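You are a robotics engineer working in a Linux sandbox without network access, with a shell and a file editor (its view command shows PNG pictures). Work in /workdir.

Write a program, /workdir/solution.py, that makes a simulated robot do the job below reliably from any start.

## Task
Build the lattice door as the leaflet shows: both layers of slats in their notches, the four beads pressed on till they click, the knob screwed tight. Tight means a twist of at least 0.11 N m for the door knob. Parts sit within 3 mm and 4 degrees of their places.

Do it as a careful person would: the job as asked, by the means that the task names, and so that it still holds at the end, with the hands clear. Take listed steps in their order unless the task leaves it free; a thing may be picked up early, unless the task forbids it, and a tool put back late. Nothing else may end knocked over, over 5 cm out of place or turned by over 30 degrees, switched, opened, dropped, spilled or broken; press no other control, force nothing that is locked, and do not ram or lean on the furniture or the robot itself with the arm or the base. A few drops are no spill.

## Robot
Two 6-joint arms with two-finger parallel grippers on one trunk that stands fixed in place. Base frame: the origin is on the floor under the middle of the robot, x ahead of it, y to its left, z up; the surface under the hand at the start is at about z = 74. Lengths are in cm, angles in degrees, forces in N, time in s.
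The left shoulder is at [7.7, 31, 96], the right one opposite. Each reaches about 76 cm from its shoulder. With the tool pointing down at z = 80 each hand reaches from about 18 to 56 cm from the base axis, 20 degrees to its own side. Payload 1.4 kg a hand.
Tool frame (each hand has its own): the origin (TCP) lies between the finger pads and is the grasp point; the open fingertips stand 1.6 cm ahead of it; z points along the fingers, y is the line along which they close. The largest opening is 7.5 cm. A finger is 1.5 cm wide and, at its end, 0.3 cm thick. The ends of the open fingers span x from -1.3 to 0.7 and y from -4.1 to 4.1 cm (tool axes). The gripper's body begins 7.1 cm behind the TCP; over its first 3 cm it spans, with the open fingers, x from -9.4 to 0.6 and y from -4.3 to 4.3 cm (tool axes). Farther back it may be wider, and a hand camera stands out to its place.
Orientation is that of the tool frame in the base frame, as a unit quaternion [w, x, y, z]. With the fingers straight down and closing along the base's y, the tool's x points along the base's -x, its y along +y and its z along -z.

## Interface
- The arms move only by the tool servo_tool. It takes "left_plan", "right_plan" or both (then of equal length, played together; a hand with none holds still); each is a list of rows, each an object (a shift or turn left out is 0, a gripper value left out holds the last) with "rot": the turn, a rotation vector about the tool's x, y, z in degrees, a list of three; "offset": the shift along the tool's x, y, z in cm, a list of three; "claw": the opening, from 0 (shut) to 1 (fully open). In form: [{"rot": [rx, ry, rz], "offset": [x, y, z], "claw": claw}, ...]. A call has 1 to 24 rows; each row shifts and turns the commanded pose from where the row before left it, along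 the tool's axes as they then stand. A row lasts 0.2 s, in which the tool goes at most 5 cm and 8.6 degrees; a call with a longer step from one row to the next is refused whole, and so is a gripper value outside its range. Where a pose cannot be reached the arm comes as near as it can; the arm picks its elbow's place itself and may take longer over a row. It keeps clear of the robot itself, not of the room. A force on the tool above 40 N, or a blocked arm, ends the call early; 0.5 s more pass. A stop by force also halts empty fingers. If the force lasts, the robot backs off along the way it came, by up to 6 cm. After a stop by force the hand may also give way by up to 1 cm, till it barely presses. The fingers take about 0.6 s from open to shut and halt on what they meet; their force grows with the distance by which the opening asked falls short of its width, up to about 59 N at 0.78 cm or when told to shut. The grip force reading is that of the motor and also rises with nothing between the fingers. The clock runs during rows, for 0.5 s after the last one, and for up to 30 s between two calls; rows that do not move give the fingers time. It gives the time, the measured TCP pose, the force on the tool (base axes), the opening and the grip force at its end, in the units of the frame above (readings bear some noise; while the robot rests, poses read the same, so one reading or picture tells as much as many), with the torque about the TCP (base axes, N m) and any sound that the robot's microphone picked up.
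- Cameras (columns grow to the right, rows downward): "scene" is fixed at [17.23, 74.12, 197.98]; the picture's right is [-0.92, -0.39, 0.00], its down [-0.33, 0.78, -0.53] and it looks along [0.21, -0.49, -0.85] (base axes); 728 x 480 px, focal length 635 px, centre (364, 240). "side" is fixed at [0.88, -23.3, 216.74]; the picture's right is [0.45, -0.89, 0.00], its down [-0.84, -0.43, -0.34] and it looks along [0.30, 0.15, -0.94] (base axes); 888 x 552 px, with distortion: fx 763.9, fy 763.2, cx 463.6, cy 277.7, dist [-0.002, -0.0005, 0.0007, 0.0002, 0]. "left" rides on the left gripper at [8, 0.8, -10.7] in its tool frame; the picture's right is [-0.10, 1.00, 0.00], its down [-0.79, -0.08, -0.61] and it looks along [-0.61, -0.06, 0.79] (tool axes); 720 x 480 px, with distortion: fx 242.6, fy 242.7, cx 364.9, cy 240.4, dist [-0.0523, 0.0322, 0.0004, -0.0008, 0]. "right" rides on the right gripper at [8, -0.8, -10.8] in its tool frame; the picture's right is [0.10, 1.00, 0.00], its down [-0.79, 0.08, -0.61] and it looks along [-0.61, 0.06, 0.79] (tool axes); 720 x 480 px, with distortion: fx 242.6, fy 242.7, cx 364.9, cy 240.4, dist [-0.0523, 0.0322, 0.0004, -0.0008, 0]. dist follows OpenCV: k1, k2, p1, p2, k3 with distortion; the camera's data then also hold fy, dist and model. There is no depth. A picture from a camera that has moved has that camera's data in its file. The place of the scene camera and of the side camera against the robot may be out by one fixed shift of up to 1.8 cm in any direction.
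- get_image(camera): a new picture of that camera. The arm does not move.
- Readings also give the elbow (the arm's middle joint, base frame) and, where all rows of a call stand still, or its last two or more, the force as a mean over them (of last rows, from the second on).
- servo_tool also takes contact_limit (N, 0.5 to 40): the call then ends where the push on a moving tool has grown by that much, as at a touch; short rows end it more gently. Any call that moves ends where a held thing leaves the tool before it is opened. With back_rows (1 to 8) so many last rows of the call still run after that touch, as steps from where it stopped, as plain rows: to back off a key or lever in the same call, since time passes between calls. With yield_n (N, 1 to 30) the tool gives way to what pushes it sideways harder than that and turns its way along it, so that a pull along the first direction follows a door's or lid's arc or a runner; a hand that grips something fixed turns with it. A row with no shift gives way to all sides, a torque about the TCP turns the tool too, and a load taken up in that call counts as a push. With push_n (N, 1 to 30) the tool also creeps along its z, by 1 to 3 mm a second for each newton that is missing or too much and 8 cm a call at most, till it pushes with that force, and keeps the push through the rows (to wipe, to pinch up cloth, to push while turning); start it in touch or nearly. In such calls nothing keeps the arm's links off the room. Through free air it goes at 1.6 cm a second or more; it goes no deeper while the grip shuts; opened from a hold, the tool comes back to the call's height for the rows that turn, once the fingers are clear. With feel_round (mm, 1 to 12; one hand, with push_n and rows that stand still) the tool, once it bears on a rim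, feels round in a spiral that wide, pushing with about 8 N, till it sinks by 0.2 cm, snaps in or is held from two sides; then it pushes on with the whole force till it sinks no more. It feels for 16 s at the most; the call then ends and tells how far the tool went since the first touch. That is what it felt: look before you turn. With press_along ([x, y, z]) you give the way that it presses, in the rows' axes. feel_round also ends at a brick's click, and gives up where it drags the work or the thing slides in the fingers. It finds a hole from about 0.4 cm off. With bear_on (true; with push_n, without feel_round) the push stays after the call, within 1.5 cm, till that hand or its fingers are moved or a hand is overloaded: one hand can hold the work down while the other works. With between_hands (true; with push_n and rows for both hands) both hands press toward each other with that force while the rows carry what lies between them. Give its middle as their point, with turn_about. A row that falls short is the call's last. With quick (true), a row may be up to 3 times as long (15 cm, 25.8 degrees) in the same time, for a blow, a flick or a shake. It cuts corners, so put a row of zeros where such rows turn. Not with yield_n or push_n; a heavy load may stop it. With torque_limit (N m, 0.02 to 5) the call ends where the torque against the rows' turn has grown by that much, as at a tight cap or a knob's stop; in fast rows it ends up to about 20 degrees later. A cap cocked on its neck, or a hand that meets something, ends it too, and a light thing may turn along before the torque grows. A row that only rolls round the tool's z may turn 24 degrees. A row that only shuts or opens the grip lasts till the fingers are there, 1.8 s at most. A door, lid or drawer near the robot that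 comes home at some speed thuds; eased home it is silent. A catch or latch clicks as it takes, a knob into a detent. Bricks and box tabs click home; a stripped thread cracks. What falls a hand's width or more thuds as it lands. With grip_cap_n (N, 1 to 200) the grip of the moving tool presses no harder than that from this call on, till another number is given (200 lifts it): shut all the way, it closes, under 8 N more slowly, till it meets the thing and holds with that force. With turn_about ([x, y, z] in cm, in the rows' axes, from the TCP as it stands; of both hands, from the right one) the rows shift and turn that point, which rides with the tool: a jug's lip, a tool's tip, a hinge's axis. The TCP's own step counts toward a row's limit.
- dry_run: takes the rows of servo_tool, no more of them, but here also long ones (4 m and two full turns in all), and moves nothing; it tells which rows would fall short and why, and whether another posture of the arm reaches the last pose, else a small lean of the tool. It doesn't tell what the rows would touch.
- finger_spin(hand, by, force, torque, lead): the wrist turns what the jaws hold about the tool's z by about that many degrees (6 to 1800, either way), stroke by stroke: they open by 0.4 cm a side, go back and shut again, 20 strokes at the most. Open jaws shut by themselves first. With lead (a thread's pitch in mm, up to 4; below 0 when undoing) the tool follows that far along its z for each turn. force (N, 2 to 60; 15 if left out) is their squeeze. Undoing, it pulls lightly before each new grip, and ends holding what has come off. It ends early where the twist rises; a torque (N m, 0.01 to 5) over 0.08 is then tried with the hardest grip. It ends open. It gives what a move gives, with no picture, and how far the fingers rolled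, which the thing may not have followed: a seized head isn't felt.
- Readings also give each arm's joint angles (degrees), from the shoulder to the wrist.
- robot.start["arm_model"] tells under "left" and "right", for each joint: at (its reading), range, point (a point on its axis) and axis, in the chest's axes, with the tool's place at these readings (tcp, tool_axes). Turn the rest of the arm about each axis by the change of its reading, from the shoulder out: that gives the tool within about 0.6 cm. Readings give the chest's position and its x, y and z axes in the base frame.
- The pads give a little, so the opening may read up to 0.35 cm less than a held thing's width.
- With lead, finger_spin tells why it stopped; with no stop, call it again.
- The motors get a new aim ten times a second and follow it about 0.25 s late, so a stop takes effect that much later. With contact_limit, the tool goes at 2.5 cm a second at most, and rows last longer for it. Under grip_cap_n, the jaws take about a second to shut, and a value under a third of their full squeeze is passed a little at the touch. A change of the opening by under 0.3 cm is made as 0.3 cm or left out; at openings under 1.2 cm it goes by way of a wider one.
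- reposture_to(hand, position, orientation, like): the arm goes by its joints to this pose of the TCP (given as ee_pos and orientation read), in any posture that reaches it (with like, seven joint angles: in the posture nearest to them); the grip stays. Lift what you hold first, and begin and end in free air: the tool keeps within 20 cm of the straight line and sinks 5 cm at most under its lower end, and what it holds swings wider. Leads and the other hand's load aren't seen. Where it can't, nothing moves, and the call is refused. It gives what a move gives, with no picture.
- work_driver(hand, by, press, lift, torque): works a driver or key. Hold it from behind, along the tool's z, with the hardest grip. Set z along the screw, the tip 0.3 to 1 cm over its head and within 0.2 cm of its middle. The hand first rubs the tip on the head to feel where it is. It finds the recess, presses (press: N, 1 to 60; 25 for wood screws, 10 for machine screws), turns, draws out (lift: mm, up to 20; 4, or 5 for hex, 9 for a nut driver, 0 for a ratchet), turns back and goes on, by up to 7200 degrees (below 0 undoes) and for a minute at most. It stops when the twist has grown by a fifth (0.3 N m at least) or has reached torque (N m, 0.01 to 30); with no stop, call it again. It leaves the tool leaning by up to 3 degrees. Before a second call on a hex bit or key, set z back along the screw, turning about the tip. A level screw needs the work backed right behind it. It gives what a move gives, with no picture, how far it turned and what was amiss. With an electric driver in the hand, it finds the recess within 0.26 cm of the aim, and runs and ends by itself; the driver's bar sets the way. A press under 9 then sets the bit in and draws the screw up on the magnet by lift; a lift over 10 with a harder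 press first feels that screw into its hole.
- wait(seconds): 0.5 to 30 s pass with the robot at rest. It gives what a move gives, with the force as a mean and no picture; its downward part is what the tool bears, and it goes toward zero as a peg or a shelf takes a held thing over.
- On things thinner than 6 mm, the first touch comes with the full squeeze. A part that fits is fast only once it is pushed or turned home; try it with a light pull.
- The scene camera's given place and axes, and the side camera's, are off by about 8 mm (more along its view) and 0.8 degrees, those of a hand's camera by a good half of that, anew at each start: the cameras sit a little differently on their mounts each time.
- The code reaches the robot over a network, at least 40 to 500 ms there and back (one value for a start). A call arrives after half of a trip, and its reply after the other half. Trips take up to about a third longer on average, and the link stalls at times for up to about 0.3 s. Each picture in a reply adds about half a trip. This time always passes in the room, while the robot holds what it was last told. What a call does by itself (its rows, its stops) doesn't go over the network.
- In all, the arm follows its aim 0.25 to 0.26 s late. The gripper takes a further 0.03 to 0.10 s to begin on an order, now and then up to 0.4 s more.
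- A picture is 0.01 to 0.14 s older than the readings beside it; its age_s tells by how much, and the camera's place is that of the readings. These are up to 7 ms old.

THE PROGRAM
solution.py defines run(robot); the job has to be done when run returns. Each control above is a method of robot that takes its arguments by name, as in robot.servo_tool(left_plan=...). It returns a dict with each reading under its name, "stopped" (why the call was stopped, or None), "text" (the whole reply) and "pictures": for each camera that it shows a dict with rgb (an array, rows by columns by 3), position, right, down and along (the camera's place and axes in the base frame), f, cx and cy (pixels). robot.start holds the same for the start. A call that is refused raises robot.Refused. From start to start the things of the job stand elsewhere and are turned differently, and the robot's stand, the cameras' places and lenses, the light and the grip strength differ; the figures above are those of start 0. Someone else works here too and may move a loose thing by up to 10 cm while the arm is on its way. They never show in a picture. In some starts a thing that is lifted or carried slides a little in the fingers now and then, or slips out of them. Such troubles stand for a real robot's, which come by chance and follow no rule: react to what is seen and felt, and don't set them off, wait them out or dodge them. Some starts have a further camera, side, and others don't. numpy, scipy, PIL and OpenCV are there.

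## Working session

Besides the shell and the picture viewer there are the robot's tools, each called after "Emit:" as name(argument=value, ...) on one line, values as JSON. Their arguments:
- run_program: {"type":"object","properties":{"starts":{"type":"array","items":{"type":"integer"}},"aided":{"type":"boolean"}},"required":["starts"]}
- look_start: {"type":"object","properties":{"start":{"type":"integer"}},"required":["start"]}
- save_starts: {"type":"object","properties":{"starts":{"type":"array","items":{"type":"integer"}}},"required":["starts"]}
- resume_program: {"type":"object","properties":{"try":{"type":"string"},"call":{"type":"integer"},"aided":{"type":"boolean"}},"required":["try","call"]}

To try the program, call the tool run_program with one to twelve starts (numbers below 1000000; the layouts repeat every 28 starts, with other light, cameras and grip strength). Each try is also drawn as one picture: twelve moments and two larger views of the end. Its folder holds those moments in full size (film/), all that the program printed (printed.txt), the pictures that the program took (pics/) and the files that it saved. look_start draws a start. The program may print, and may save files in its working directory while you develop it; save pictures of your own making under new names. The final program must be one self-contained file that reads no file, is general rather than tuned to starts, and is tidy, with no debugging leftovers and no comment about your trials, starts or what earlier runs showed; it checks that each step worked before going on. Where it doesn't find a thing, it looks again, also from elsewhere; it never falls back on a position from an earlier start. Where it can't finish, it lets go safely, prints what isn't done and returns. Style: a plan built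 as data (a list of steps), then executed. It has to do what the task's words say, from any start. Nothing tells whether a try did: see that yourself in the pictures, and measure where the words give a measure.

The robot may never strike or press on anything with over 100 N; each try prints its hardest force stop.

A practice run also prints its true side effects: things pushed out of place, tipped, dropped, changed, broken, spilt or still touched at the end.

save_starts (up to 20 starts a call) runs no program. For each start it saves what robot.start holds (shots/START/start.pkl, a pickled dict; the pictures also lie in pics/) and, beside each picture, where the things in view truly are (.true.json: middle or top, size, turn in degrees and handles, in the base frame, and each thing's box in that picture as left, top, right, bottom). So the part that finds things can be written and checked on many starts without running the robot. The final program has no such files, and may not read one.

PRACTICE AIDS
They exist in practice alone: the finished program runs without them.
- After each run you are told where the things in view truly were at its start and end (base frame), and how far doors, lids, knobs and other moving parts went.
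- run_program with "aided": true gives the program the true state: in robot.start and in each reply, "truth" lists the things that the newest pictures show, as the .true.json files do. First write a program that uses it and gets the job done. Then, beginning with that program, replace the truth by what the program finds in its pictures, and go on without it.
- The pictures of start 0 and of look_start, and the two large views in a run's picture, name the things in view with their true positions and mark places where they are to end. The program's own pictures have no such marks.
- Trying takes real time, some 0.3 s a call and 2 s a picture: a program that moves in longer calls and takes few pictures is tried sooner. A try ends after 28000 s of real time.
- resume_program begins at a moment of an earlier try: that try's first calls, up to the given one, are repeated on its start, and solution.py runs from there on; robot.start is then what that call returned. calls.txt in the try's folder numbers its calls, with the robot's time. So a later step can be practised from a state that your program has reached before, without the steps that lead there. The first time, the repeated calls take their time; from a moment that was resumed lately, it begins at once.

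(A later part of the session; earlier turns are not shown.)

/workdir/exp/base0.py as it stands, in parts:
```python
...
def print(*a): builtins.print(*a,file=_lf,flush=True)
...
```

View /workdir/v/a.png

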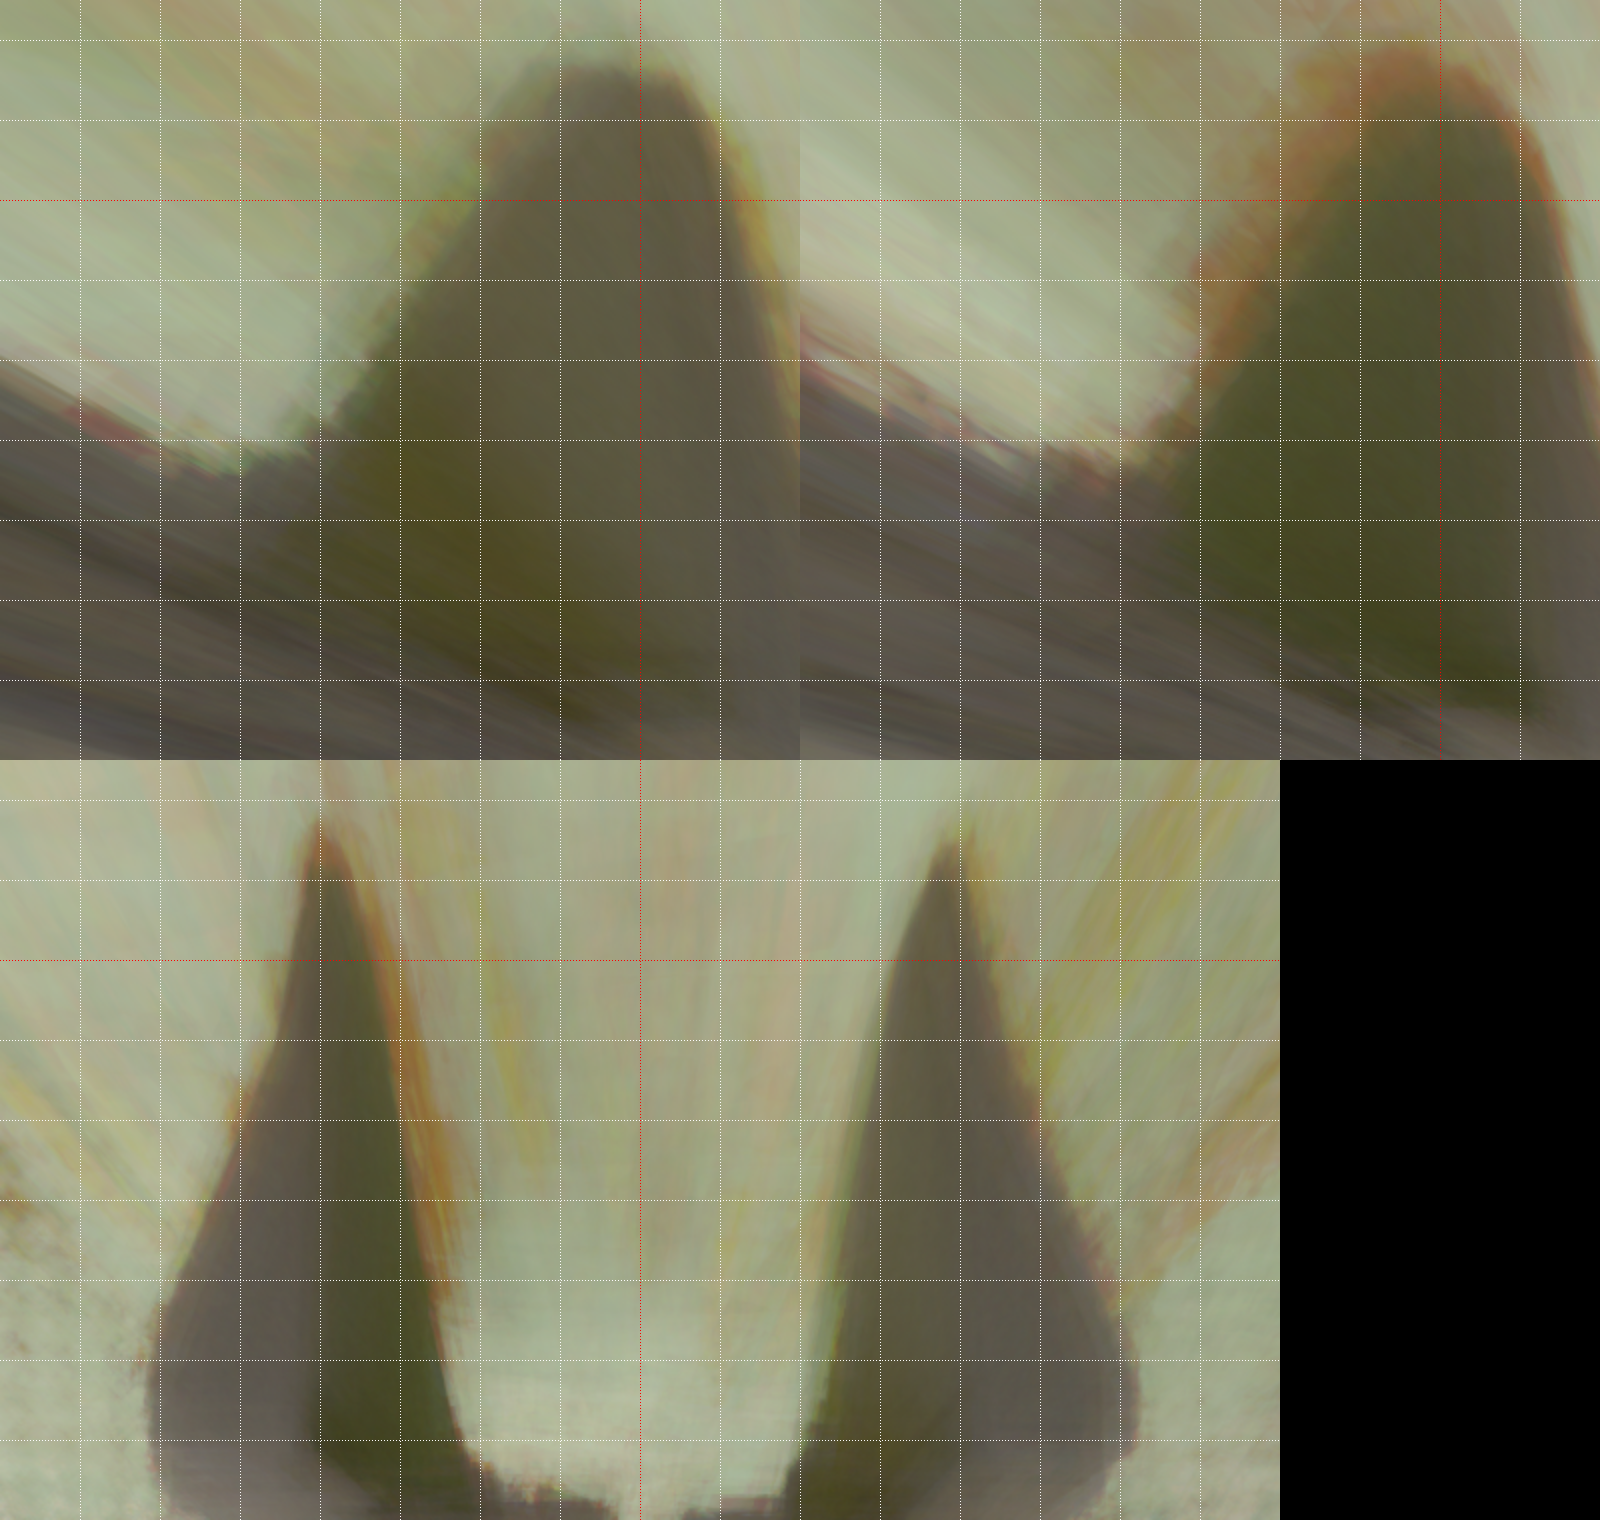

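```bash
cd /workdir; ls; ls exp tools runs v | head -120; cat exp/base0.py; cat exp/kin.py
```

```text
exp
pics
runs
shots
solution.py
start0
tools
v
exp:
base0.py
e1.py
e2.py
e3.py
e4.py
kin.py

runs:
002_start1
004_start10
005_start15
005_start27
006_start15
007_start8

tools:
a1.py
f1.py
f2.py
f3.py
f4.py
fm.py
g.py
k1.py
lay.py
lay2.py
m1.py
m2.py
mont.py
tab.py

v:
a.png
b.png
fits.pkl
fits2.pkl
fits3_1.0.pkl
fits3_1.6.pkl
fits3_2.2.pkl
lay.png
leaf.png
sc1.png
sc2.png
import numpy as np, cv2, pickle, time
from scipy.spatial.transform import Rotation as Rot
np.set_printoptions(precision=2,suppress=True,linewidth=200)
def rotv(v): return Rot.from_rotvec(np.radians(v)).as_matrix()
def logr(R): return np.degrees(Rot.from_matrix(R).as_rotvec())
def quat(q): return Rot.from_quat([q[1],q[2],q[3],q[0]]).as_matrix()
DOWN=np.diag([-1.,1,-1])
def down(yaw,tilt=0,tdir=0):
    a=np.radians(tdir)
    return rotv(np.array([np.sin(a),-np.cos(a),0])*tilt)@rotv([0,0,yaw])@DOWN
class Arm:
    def __init__(s,robot,h):
        s.r=robot;s.h=h;s.upd(robot.start);s.cp=s.p.copy();s.cR=s.R.copy()
    def upd(s,d):
        s.d=d;s.p=np.array(d[s.h+'_ee_pos']);s.R=quat(d[s.h+'_orientation']);s.q=np.array(d[s.h+'_joint angles']);s.f=np.array(d[s.h+'_ft_force'])
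    def rows(s,p,R,step=3.5,rstep=7,claw=None):
        rv=logr(s.cR.T@R);n=int(max(1,np.ceil(np.linalg.norm(p-s.cp)/step),np.ceil(np.linalg.norm(rv)/rstep)))
        dp=(p-s.cp)/n;out=[]
        for i in range(n):
            r={'offset':list(map(float,s.cR.T@dp)),'rot':list(map(float,rv/n))}
            if claw is not None:r['claw']=claw
            out.append(r);s.cp=s.cp+dp;s.cR=s.cR@rotv(rv/n)
        return out
    def go(s,p,R=None,hold=1,step=3.5,rstep=7,claw=None,**kw):
        rows=s.rows(np.array(p,float),s.cR if R is None else R,step,rstep,claw)+[{'offset':[0,0,0]}]*hold
        for i in range(0,len(rows),24):
            t=time.time()
            d=s.r.servo_tool(**{s.h+'_plan':rows[i:i+24]},**kw);s.upd(d)
            print(s.h,'t',d['time_s'],'cmd',s.cp,'err',s.p-s.cp,'rerr',logr(s.R@s.cR.T),'f',s.f,'w',d[s.h+'_width'],'stop',d['stopped'],list(d.get('pictures',{})),'real %.1f'%(time.time()-t))
        return d
LOG=[]
def snap(robot,cam):
    t=time.time()
    d=robot.get_image(camera=cam);LOG.append(d);print('pic',len(LOG)-1,cam,'real %.1f'%(time.time()-t))
    return d
def save(): pickle.dump(LOG,open('log.pkl','wb'))
import builtins
_lf=open('log.txt','w')
def print(*a): builtins.print(*a,file=_lf,flush=True)
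def shot(robot,a,tag=''):
    d=snap(robot,a.h);d['read']={k:v for k,v in a.d.items() if k not in('truth','text')};d['h']=a.h;d['cmd']=(a.cp.copy(),a.cR.copy());d['tag']=tag;print(tag)
SH={'left':np.array([6.,30,96]),'right':np.array([6.,-30,96])}
LO=np.array([-148,-88,2,-88,2,-118.]);HI=np.array([173,118,175,88,178,118.])
def ik(h,p,R):
    s=1 if h=='right' else -1
    W=p-R@np.array([4.42,0,16.63])-SH[h]
    az=np.arctan2(W[1],W[0]);er=np.array([np.cos(az),np.sin(az),0]);en=np.array([-er[1],er[0],0])
    z=R[:,2];side=np.arcsin(np.clip(z@en,-1,1));pit=np.arctan2(z@er,z[2])%(2*np.pi)
    r=np.hypot(W[0],W[1])-2-7.4*np.sin(pit);hh=W[2]-7.4*np.cos(pit)
    d=np.hypot(r,hh);a,b=26.40,25.23
    c=(d*d-a*a-b*b)/(2*a*b)
    el=np.arccos(np.clip(c,-1,1));q2=np.arctan2(r,hh)-np.arctan2(b*np.sin(el),a+b*np.cos(el))
    q4=np.degrees(el)+13.78;q2=np.degrees(q2)
    ax6=np.cross(z,en);ax6/=np.linalg.norm(ax6)
    y0=np.cross(ax6,z)
    roll=np.degrees(np.arctan2(R[:,1]@ax6,R[:,1]@y0))
    return np.array([s*np.degrees(az),q2,q4,np.degrees(pit)-q2-q4,90-s*np.degrees(side),s*roll]),a+b-d
def okq(h,p,R,m=3):
    q,sl=ik(h,p,R);return sl>0.5 and (q>LO+m).all() and (q<HI-m).all()
```

```bash
cd /workdir; cat tools/g.py; cat tools/fm.py; cat tools/a1.py
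```

```text
import numpy as np,cv2,pickle,json
from scipy.spatial.transform import Rotation as Rot
from scipy.optimize import least_squares
from scipy.ndimage import map_coordinates
np.set_printoptions(precision=2,suppress=True,linewidth=200)
def rotv(v): return Rot.from_rotvec(np.radians(v)).as_matrix()
def logr(R): return np.degrees(Rot.from_matrix(R).as_rotvec())
def quat(q): return Rot.from_quat([q[1],q[2],q[3],q[0]]).as_matrix()
def T(R=np.eye(3),p=(0,0,0)):
    M=np.eye(4);M[:3,:3]=R;M[:3,3]=p;return M
inv=np.linalg.inv
def ap(M,P): return np.asarray(P,float)@M[:3,:3].T+M[:3,3]
def campose(p):
    R=np.array([p['right'],p['down'],p['along']]).T;u,_,v=np.linalg.svd(R)
    return T(u@v,p['position'])
def proj(p,Pc):
    x=Pc[...,0]/Pc[...,2];y=Pc[...,1]/Pc[...,2]
    k1,k2,p1,p2,k3=p.get('dist',[0]*5);r=x*x+y*y;g=1+r*(k1+r*(k2+r*k3))
    return np.stack([p['f']*(x*g+2*p1*x*y+p2*(r+2*x*x))+p['cx'],p.get('fy',p['f'])*(y*g+p1*(r+2*y*y)+2*p2*x*y)+p['cy']],-1)
def d6(x): return T(rotv(x[3:6]),x[:3])
def rectify(p,M,z,ext=15,s=40,c=(0,0)):
    g=np.arange(-ext,ext,1/s);X,Y=np.meshgrid(g+c[0],-g+c[1])
    Pc=ap(M,np.stack([X,Y,X*0+z],-1));uv=proj(p,Pc).astype(np.float32);uv[Pc[...,2]<1]=-9
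    return cv2.remap(p['rgb'][...,::-1],uv[...,0],uv[...,1],cv2.INTER_CUBIC)
from g import *
P0=dict(win=9.0,H=2.6,nw=0.97,ne=0.07,z0=0.7,z1=1.65,pitch=4.0,out=14.0,l0=14.3,dl=4.0)
S2=np.sqrt(.5)
def rects(m):
    r=[(np.zeros(2),np.array([1.,0]),m['out'],m['out']),(np.zeros(2),np.array([1.,0]),m['win'],m['win'])]
    for u in(np.array([S2,S2]),np.array([-S2,S2])):
        v=np.array([-u[1],u[0]])
        for k in range(-2,3): r.append((v*k*m['pitch'],u,m['l0']-abs(k)*m['dl']+m['ne'],m['nw']))
    return r
def height(m,xy):
    h=np.zeros(xy.shape[:-1]);R=rects(m)
    def ins(r):
        d=xy-r[0];return (abs(d@r[1])<r[2])&(abs(d@[-r[1][1],r[1][0]])<r[3])
    h[ins(R[0])]=m['H']
    for r in R[7:]:h[ins(r)]=m['z1']
    for r in R[2:7]:h[ins(r)]=m['z0']
    h[ins(R[1])]=0
    return h
def samples(m,step=0.25):
    out=[]
    for i,(c,u,a,b) in enumerate(rects(m)):
        v=np.array([-u[1],u[0]])
        for s,(n,t,dn,dt) in enumerate(((u,v,a,b),(-u,v,a,b),(v,u,b,a),(-v,u,b,a))):
            k=int(2*dt/step);ts=(np.arange(k)+.5)/k*2-1
            xy=c+n*dn+ts[:,None]*dt*t
            ok=np.ones(k,bool);ha=height(m,xy+n*.01);hb=height(m,xy-n*.01)
            for e in(-.13,.13): ok&=(height(m,xy+n*.01+t*e)==ha)&(height(m,xy-n*.01+t*e)==hb)
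            for j in np.nonzero(ok&(ha!=hb))[0]:
                lv={0:0,m['z0']:1,m['z1']:2,m['H']:3}
                out.append((i,s,ts[j],lv[max(ha[j],hb[j])],1))
                if min(ha[j],hb[j])==0: out.append((i,s,ts[j],0,0))
    return np.array(out)
def points(m,S):
    R=rects(m);C=np.array([r[0] for r in R]);U=np.array([r[1] for r in R]);A=np.array([r[2] for r in R]);B=np.array([r[3] for r in R])
    i=S[:,0].astype(int);s=S[:,1].astype(int);u=U[i];v=np.c_[-u[:,1],u[:,0]];e=(s<2)[:,None];sg=(1-2*(s%2))[:,None]
    n=np.where(e,u,v)*sg;t=np.where(e,v,u);dn=np.where(e[:,0],A[i],B[i]);dt=np.where(e[:,0],B[i],A[i])
    z=np.array([0,m['z0'],m['z1'],m['H']])[S[:,3].astype(int)]
    return np.c_[C[i]+n*dn[:,None]+t*(dt*S[:,2])[:,None],z],np.c_[t,0*z]
def visible(m,P,eye):
    d=eye-P;s=np.linspace(0.02,1,25)[None,:]*((m['H']+.01-P[:,2])/d[:,2])[:,None]
    Q=P[:,None]+s[...,None]*d[:,None]
    return (height(m,Q[...,:2])<Q[...,2]+1e-6).all(1)
def prep(p):
    im=p['rgb'].astype(np.float32)
    return cv2.GaussianBlur(im,(0,0),0.6)
def gripmask(p):
    m=np.zeros(p['rgb'].shape[:2],np.uint8)
    im=cv2.GaussianBlur(p['rgb'],(0,0),1.5).astype(int);mx=im.max(2);mn=im.min(2)
    m=((mx<75)&(mx-mn<0.3*mx+4)).astype(np.uint8);m[:190]=0;m[335:,170:540]=1
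    m=cv2.morphologyEx(m,cv2.MORPH_OPEN,np.ones((3,3)))
    return cv2.dilate(m,np.ones((11,11)))>0
def search(p,im,M,P,t,r,mask):
    Pc=ap(M,P);uv=proj(p,Pc);tt=proj(p,ap(M,P+t*.01))-uv;tt/=np.linalg.norm(tt,axis=1)[:,None];n=np.c_[-tt[:,1],tt[:,0]]
    ok=(Pc[:,2]>2)&(abs(Pc[:,0])<1.7*Pc[:,2])&(abs(Pc[:,1])<1.2*Pc[:,2])&(uv[:,0]>4)&(uv[:,0]<715)&(uv[:,1]>4)&(uv[:,1]<475)
    ok[ok]=~mask[uv[ok,1].astype(int),uv[ok,0].astype(int)]
    s=np.arange(-r-1,r+1.01,.5);pr=0
    for e in(-1,0,1):
        q=(uv[:,None]+n[:,None]*s[None,:,None]+e*tt[:,None]).astype(np.float32)
        pr=pr+cv2.remap(im,q[...,0],q[...,1],cv2.INTER_LINEAR,borderMode=cv2.BORDER_REPLICATE)/3
    g=np.linalg.norm(pr[:,2:]-pr[:,:-2],axis=2);s=s[1:-1]
    pk=(g[:,1:-1]>=g[:,2:])&(g[:,1:-1]>=g[:,:-2])
    sc=g[:,1:-1]*pk*np.exp(-.5*(s[1:-1]/r)**2);j=sc.argmax(1)+1;k=np.arange(len(j))
    a,b,c=g[k,j-1],g[k,j],g[k,j+1];off=s[j]+.25*(a-c)/np.minimum(a-2*b+c,-1e-6)
    ok&=(sc.max(1)>4)
    return ok,uv+n*off[:,None],n,b
def fit(p,M,m,S,radii=(22,14,8,4,2,2)):
    im=prep(p);mask=gripmask(p);P,t=points(m,S)
    for r in radii:
        v=visible(m,P,inv(M)[:3,3])
        if r>6: v&=((S[:,0]==0)|((S[:,0]==1)&(S[:,3]==0)))
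        ok,uv,n,b=search(p,im,M,P[v],t[v],r,mask)
        Q=P[v][ok];uv=uv[ok];n=n[ok];w=np.minimum(b[ok]/12,1)
        res=least_squares(lambda x:w*((proj(p,ap(M@d6(x),Q))-uv)*n).sum(1),np.zeros(6),loss='cauchy',f_scale=r/6+.1)
        M=M@d6(res.x)
    return M,(np.nonzero(v)[0][ok],uv,n,w,res.fun)
def draw(p,M,P,sc=2,col=(255,255,0),im=None):
    if im is None: im=cv2.resize(p['rgb'][...,::-1],None,fx=sc,fy=sc,interpolation=cv2.INTER_CUBIC)
    Pc=ap(M,P)
    for u in proj(p,Pc[(Pc[:,2]>1)&(np.hypot(Pc[:,0],Pc[:,1])<2*Pc[:,2])]):
        cv2.circle(im,tuple(((u+.5)*sc*16-8).astype(int)),12,col,-1,cv2.LINE_AA,4)
    return im
from fm import *
exec(open('exp/kin.py').read())
def chain(h,q):
    s=1 if h=='right' else -1
    M=T(p=SH[h]);ax=[];pt=[]
    def j(M,a,ang,off):
        M=M@T(p=off);ax.append(M[:3,:3]@np.array(a,float));pt.append(M[:3,3].copy());return M@T(rotv(np.array(a)*ang))
    M=j(M,[0,0,s],q[0],[0,0,0]);M=j(M,[0,1,0],q[1],[2,0,0]);M=j(M,[0,1,0],q[2]-13.78,[0,0,26.4]);M=j(M,[0,1,0],q[3]+13.78,[0,0,25.23])
    M=j(M,[s,0,0],q[4]-90,[0,0,7.4]);M=j(M,[0,0,s],q[5],[0,0,0])
    return M@T(p=[4.42,0,16.63]),np.array(ax),np.array(pt)
if __name__=='__main__':
  import sys
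  out,m=pickle.load(open(sys.argv[1],'rb'))
  for run in('005_start15','005_start27'):
    for h in('left','right'):
        O=[o for o in out if o['run']==run and o['h']==h]
        for o in O:
            o['X']=inv(o['tool'])@campose(o['p'])
        X=T(Rot.from_matrix([o['X'][:3,:3] for o in O]).mean().as_matrix(),np.mean([o['X'][:3,3] for o in O],0))
        for o in O:
            o['tl']=campose(o['p'])@inv(X);o['q']=ik(h,o['tl'][:3,3],o['tl'][:3,:3])[0]
            o['qc']=ik(h,*o['cmd'])[0]
        print(run,h,len(O),'X',X[:3,3],'chk',abs(chain(h,O[0]['q'])[0]-O[0]['tl']).max())
        def grav(q):
            M,ax,pt=chain(h,q);ms=[(1.2,(pt[1]+pt[2])/2,1),(1.0,(pt[2]+pt[3])/2,2),(.4,pt[3],3),(.4,pt[4],4),(.7,ap(M,[-4,0,-10]),5)]
            return np.array([sum(mm*9.8*np.cross((c-pt[i])/100,[0,0,-1])@ax[i] for mm,c,k in ms if k>=i) for i in range(6)])
        for o in O:o['g']=grav(o['q'])
        def res(x,use):
            r=[]
            for o in O:
                q=o['q']+x[:6]+use[0]*x[15:21]*o['g']+use[1]*x[21:27]*np.tanh((o['qc']-o['q'])/.1)
                E=inv(chain(h,q)[0]@d6(x[6:12]))@o['F']@d6([x[12],x[13],0,0,0,x[14]])@inv(o['M'])@inv(X)
                r+=[*(E[:3,3]*10),*(logr(E[:3,:3])*3)]
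            return np.r_[r,x[:6]/3*.3,x[6:9]/.4*.3,x[9:12]/.5*.3,x[12:14]/.03*.3,x[14]/.3*.3,x[15:21]*.3,x[21:]*.3]
        for use in((0,0),(1,0),(1,1)):
            r=least_squares(res,np.zeros(27),args=(use,),loss='soft_l1');e=r.fun[:6*len(O)].reshape(-1,6)/[1,1,1,3,3,3];x=r.x
            print('  ',use,'rms',e.std(0),'off',x[:6],'cam',x[6:12],'F',x[12:15],'\n         g',x[15:21],'bl',x[21:])
```

View /workdir/start0/pics/000_scene.png

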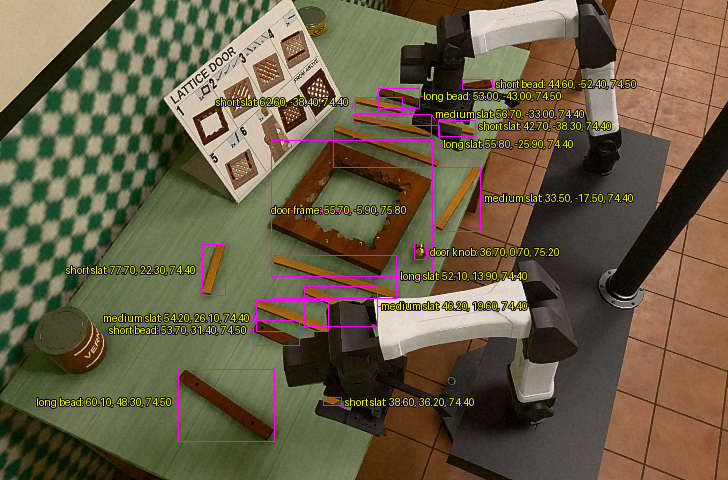

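View /workdir/start0/pics/000_right.png

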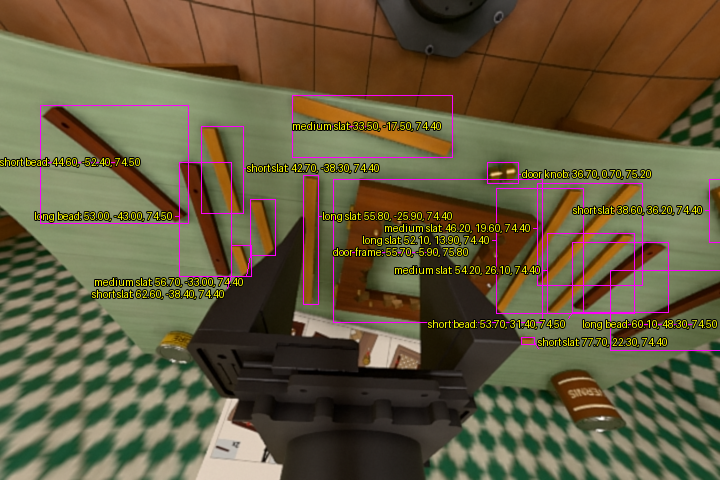

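View /workdir/v/lay.png

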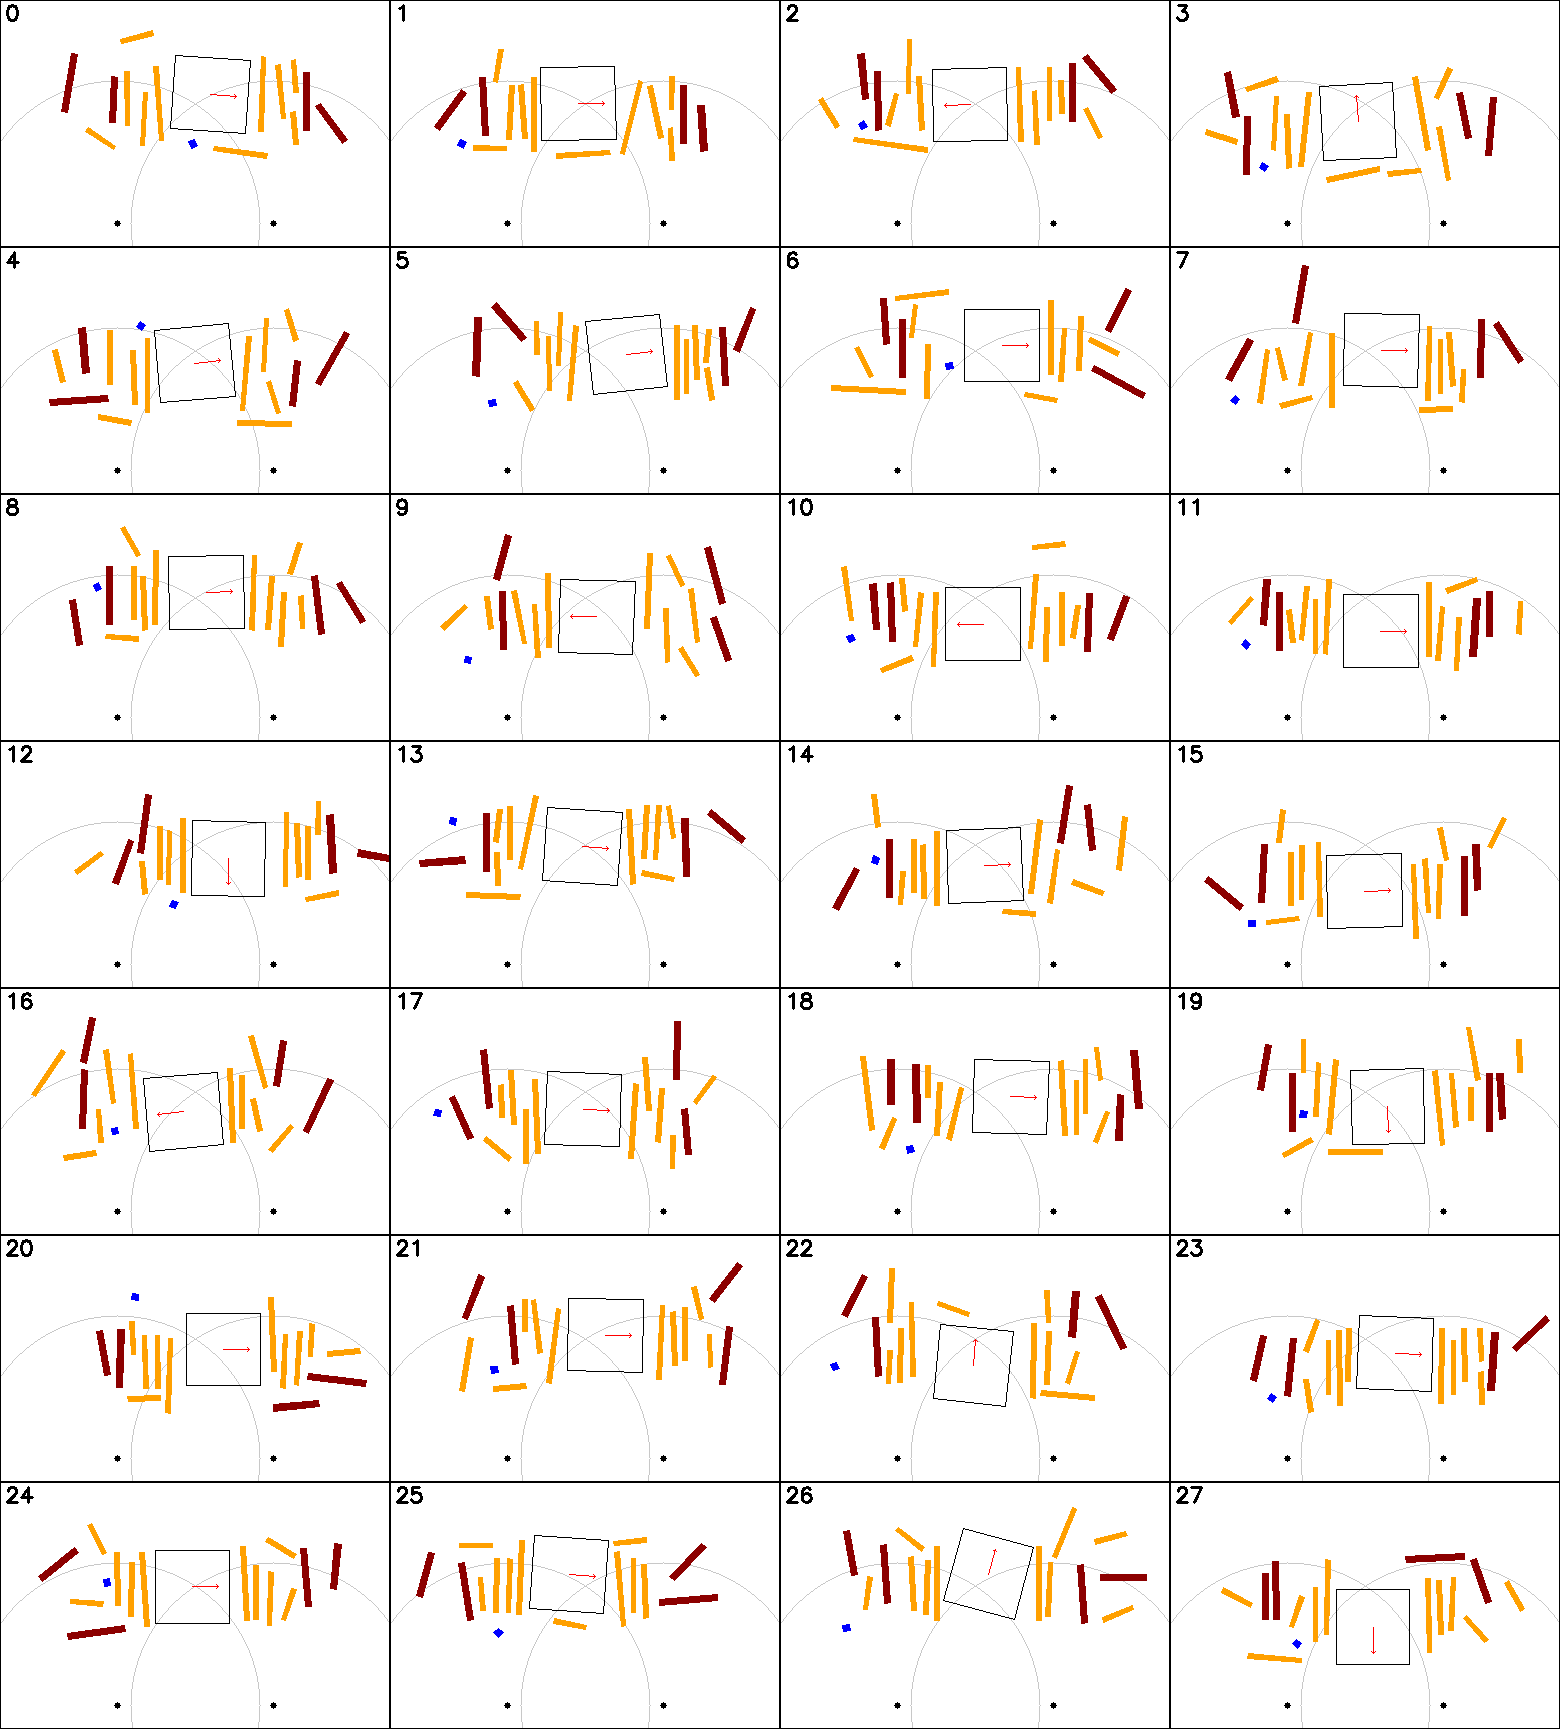

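```bash
cd /workdir; cat exp/e3.py; ls shots/0 shots/0/pics; python3 -c "
import json;d=json.load(open('shots/0/pics/000_scene.true.json'));print(json.dumps(d)[:2500])"
```

```text
def run(robot):
    LOG.append(robot.start)
    L=Arm(robot,'left');R=Arm(robot,'right')
    R.go([28,-45,94],down(-30))
    k=np.array([21.8,43.4])
    for yaw,d,z in((0,5,79),(90,5,79),(45,1,79),(-45,-2,79),(130,-1,79)):
        u=np.array([np.cos(np.radians(yaw)),np.sin(np.radians(yaw))])
        L.go([*(k+d*u),z+3],down(yaw));L.go([*(k+d*u),z]);shot(robot,L,'knob')
    L.go([35,42,84],down(0))
    for p,yaw in(((38,40,79),0),((52,40,79),0),((33,54,79),50)):
        L.go(p,down(yaw));shot(robot,L,'bead')
    L.go([28,20,88],down(-40))
    for c in(1,.6,.4,.24,0):
        L.go(L.cp,claw=c,hold=4);shot(robot,L,'claw%g'%c)
    L.go([32,3,95],down(-90,0),claw=1)
    for yaw,c in((0,.4),(45,.4),(90,.4),(135,.4)):
        R.go([32,-20,90],down(yaw),claw=c)
        L.go([32,-1,100],down(-90,25,-90));shot(robot,L,'other')
        snap(robot,'side');snap(robot,'scene')
    L.go([28,30,94],down(0))
    R.go([30,-48,84],down(-30),claw=0)
    R.go([30,-50,78],down(-30),claw=0)
    for i in range(14):
        R.go(R.cp+[0,0,-.3],hold=2);print(R.d['right_mean force'],R.d['right_ft_torque'])
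        if i%3==0:shot(robot,R,'press')
    for i in range(8):
        R.go(R.cp+[0,0,.3],hold=2);print(R.d['right_mean force'])
    R.go(R.cp+[0,0,8])
    save()
shots/0:
pics
start.pkl

shots/0/pics:
000_left.json
000_left.png
000_left.true.json
000_right.json
000_right.png
000_right.true.json
000_scene.json
000_scene.png
000_scene.true.json
000_side.json
000_side.png
000_side.true.json
{"time_s": 0.0, "things": [{"name": "door frame", "centre": [55.7, -5.9, 75.8], "size": [28.7, 28.0, 3.5], "yaw": -94.0, "tilt": 0, "foot_top_z": [74.0, 77.5], "box": [271, 140, 432, 276]}, {"name": "long slat", "centre": [52.1, 13.9, 74.4], "size": [28.6, 1.8, 0.9], "yaw": 4.0, "tilt": 0, "foot_top_z": [74.0, 74.9], "box": [273, 255, 396, 298]}, {"name": "medium slat", "centre": [46.2, 19.6, 74.4], "size": [20.6, 1.8, 0.9], "yaw": -3.0, "tilt": 0, "foot_top_z": [74.0, 74.9], "box": [304, 286, 377, 326]}, {"name": "medium slat", "centre": [54.2, 26.1, 74.4], "size": [20.6, 1.8, 0.9], "yaw": 1.0, "tilt": 0, "foot_top_z": [74.0, 74.9], "box": [256, 300, 328, 331]}, {"name": "short slat", "centre": [38.6, 36.2, 74.4], "size": [12.6, 1.8, 0.9], "yaw": 56.0, "tilt": 0, "foot_top_z": [74.0, 74.9], "box": [323, 397, 341, 405]}, {"name": "short slat", "centre": [77.7, 22.3, 74.4], "size": [12.6, 1.8, 0.9], "yaw": -75.0, "tilt": 0, "foot_top_z": [74.0, 74.9], "box": [202, 244, 225, 295]}, {"name": "long slat", "centre": [55.8, -25.9, 74.4], "size": [28.6, 1.8, 0.9], "yaw": -2.0, "tilt": 0, "foot_top_z": [74.0, 74.9], "box": [333, 125, 439, 167]}, {"name": "medium slat", "centre": [56.7, -33.0, 74.4], "size": [20.6, 1.8, 0.9], "yaw": 6.0, "tilt": 0, "foot_top_z": [74.0, 74.9], "box": [353, 114, 431, 137]}, {"name": "medium slat", "centre": [33.5, -17.5, 74.4], "size": [20.6, 1.8, 0.9], "yaw": 82.0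, "tilt": 0, "foot_top_z": [74.0, 74.9], "box": [435, 167, 480, 231]}, {"name": "short slat", "centre": [42.7, -38.3, 74.4], "size": [12.6, 1.8, 0.9], "yaw": -175.0, "tilt": 0, "foot_top_z": [74.0, 74.9], "box": [438, 120, 475, 136]}, {"name": "short slat", "centre": [62.6, -38.4, 74.4], "size": [12.6, 1.8, 0.9], "yaw": 5.0, "tilt": 0, "foot_top_z": [74.0, 74.9], "box": [355, 97, 402, 113]}, {"name": "long bead", "centre": [60.1, 48.3, 74.5], "size": [22.4, 2.4, 1.0], "yaw": -10.0, "tilt": 0, "foot_top_z": [74.0, 75.0], "box": [178, 369, 274, 441]}, {"name": "short bead", "centre": [53.7, 31.4, 74.5], "size": [2.4, 17.5, 1.0], "yaw": 87.0, "tilt": 0, "foot_top_z": [74.0, 75.0], "box": [253, 320, 299, 345]}, {"name": "long bead", "centre": [53.0, -43.0, 74.5], "size": [22.4, 2.4, 1.0], "yaw": 0.0, "tilt": 0, "foot_top_z": [74.0, 75.0], "box": [378, 88, 419, 108]}, {"name": "short bead", "centre": [44.6, -52.4, 74.5], "size": [2.4, 17.5, 1.0], "yaw": -54.0, "tilt": 0, "foot_top_z": [74.0, 75.0], "box": [462, 79, 492, 89]}, {"name": "door knob", "centre": [36.7, 0.7, 75.2], "s
```

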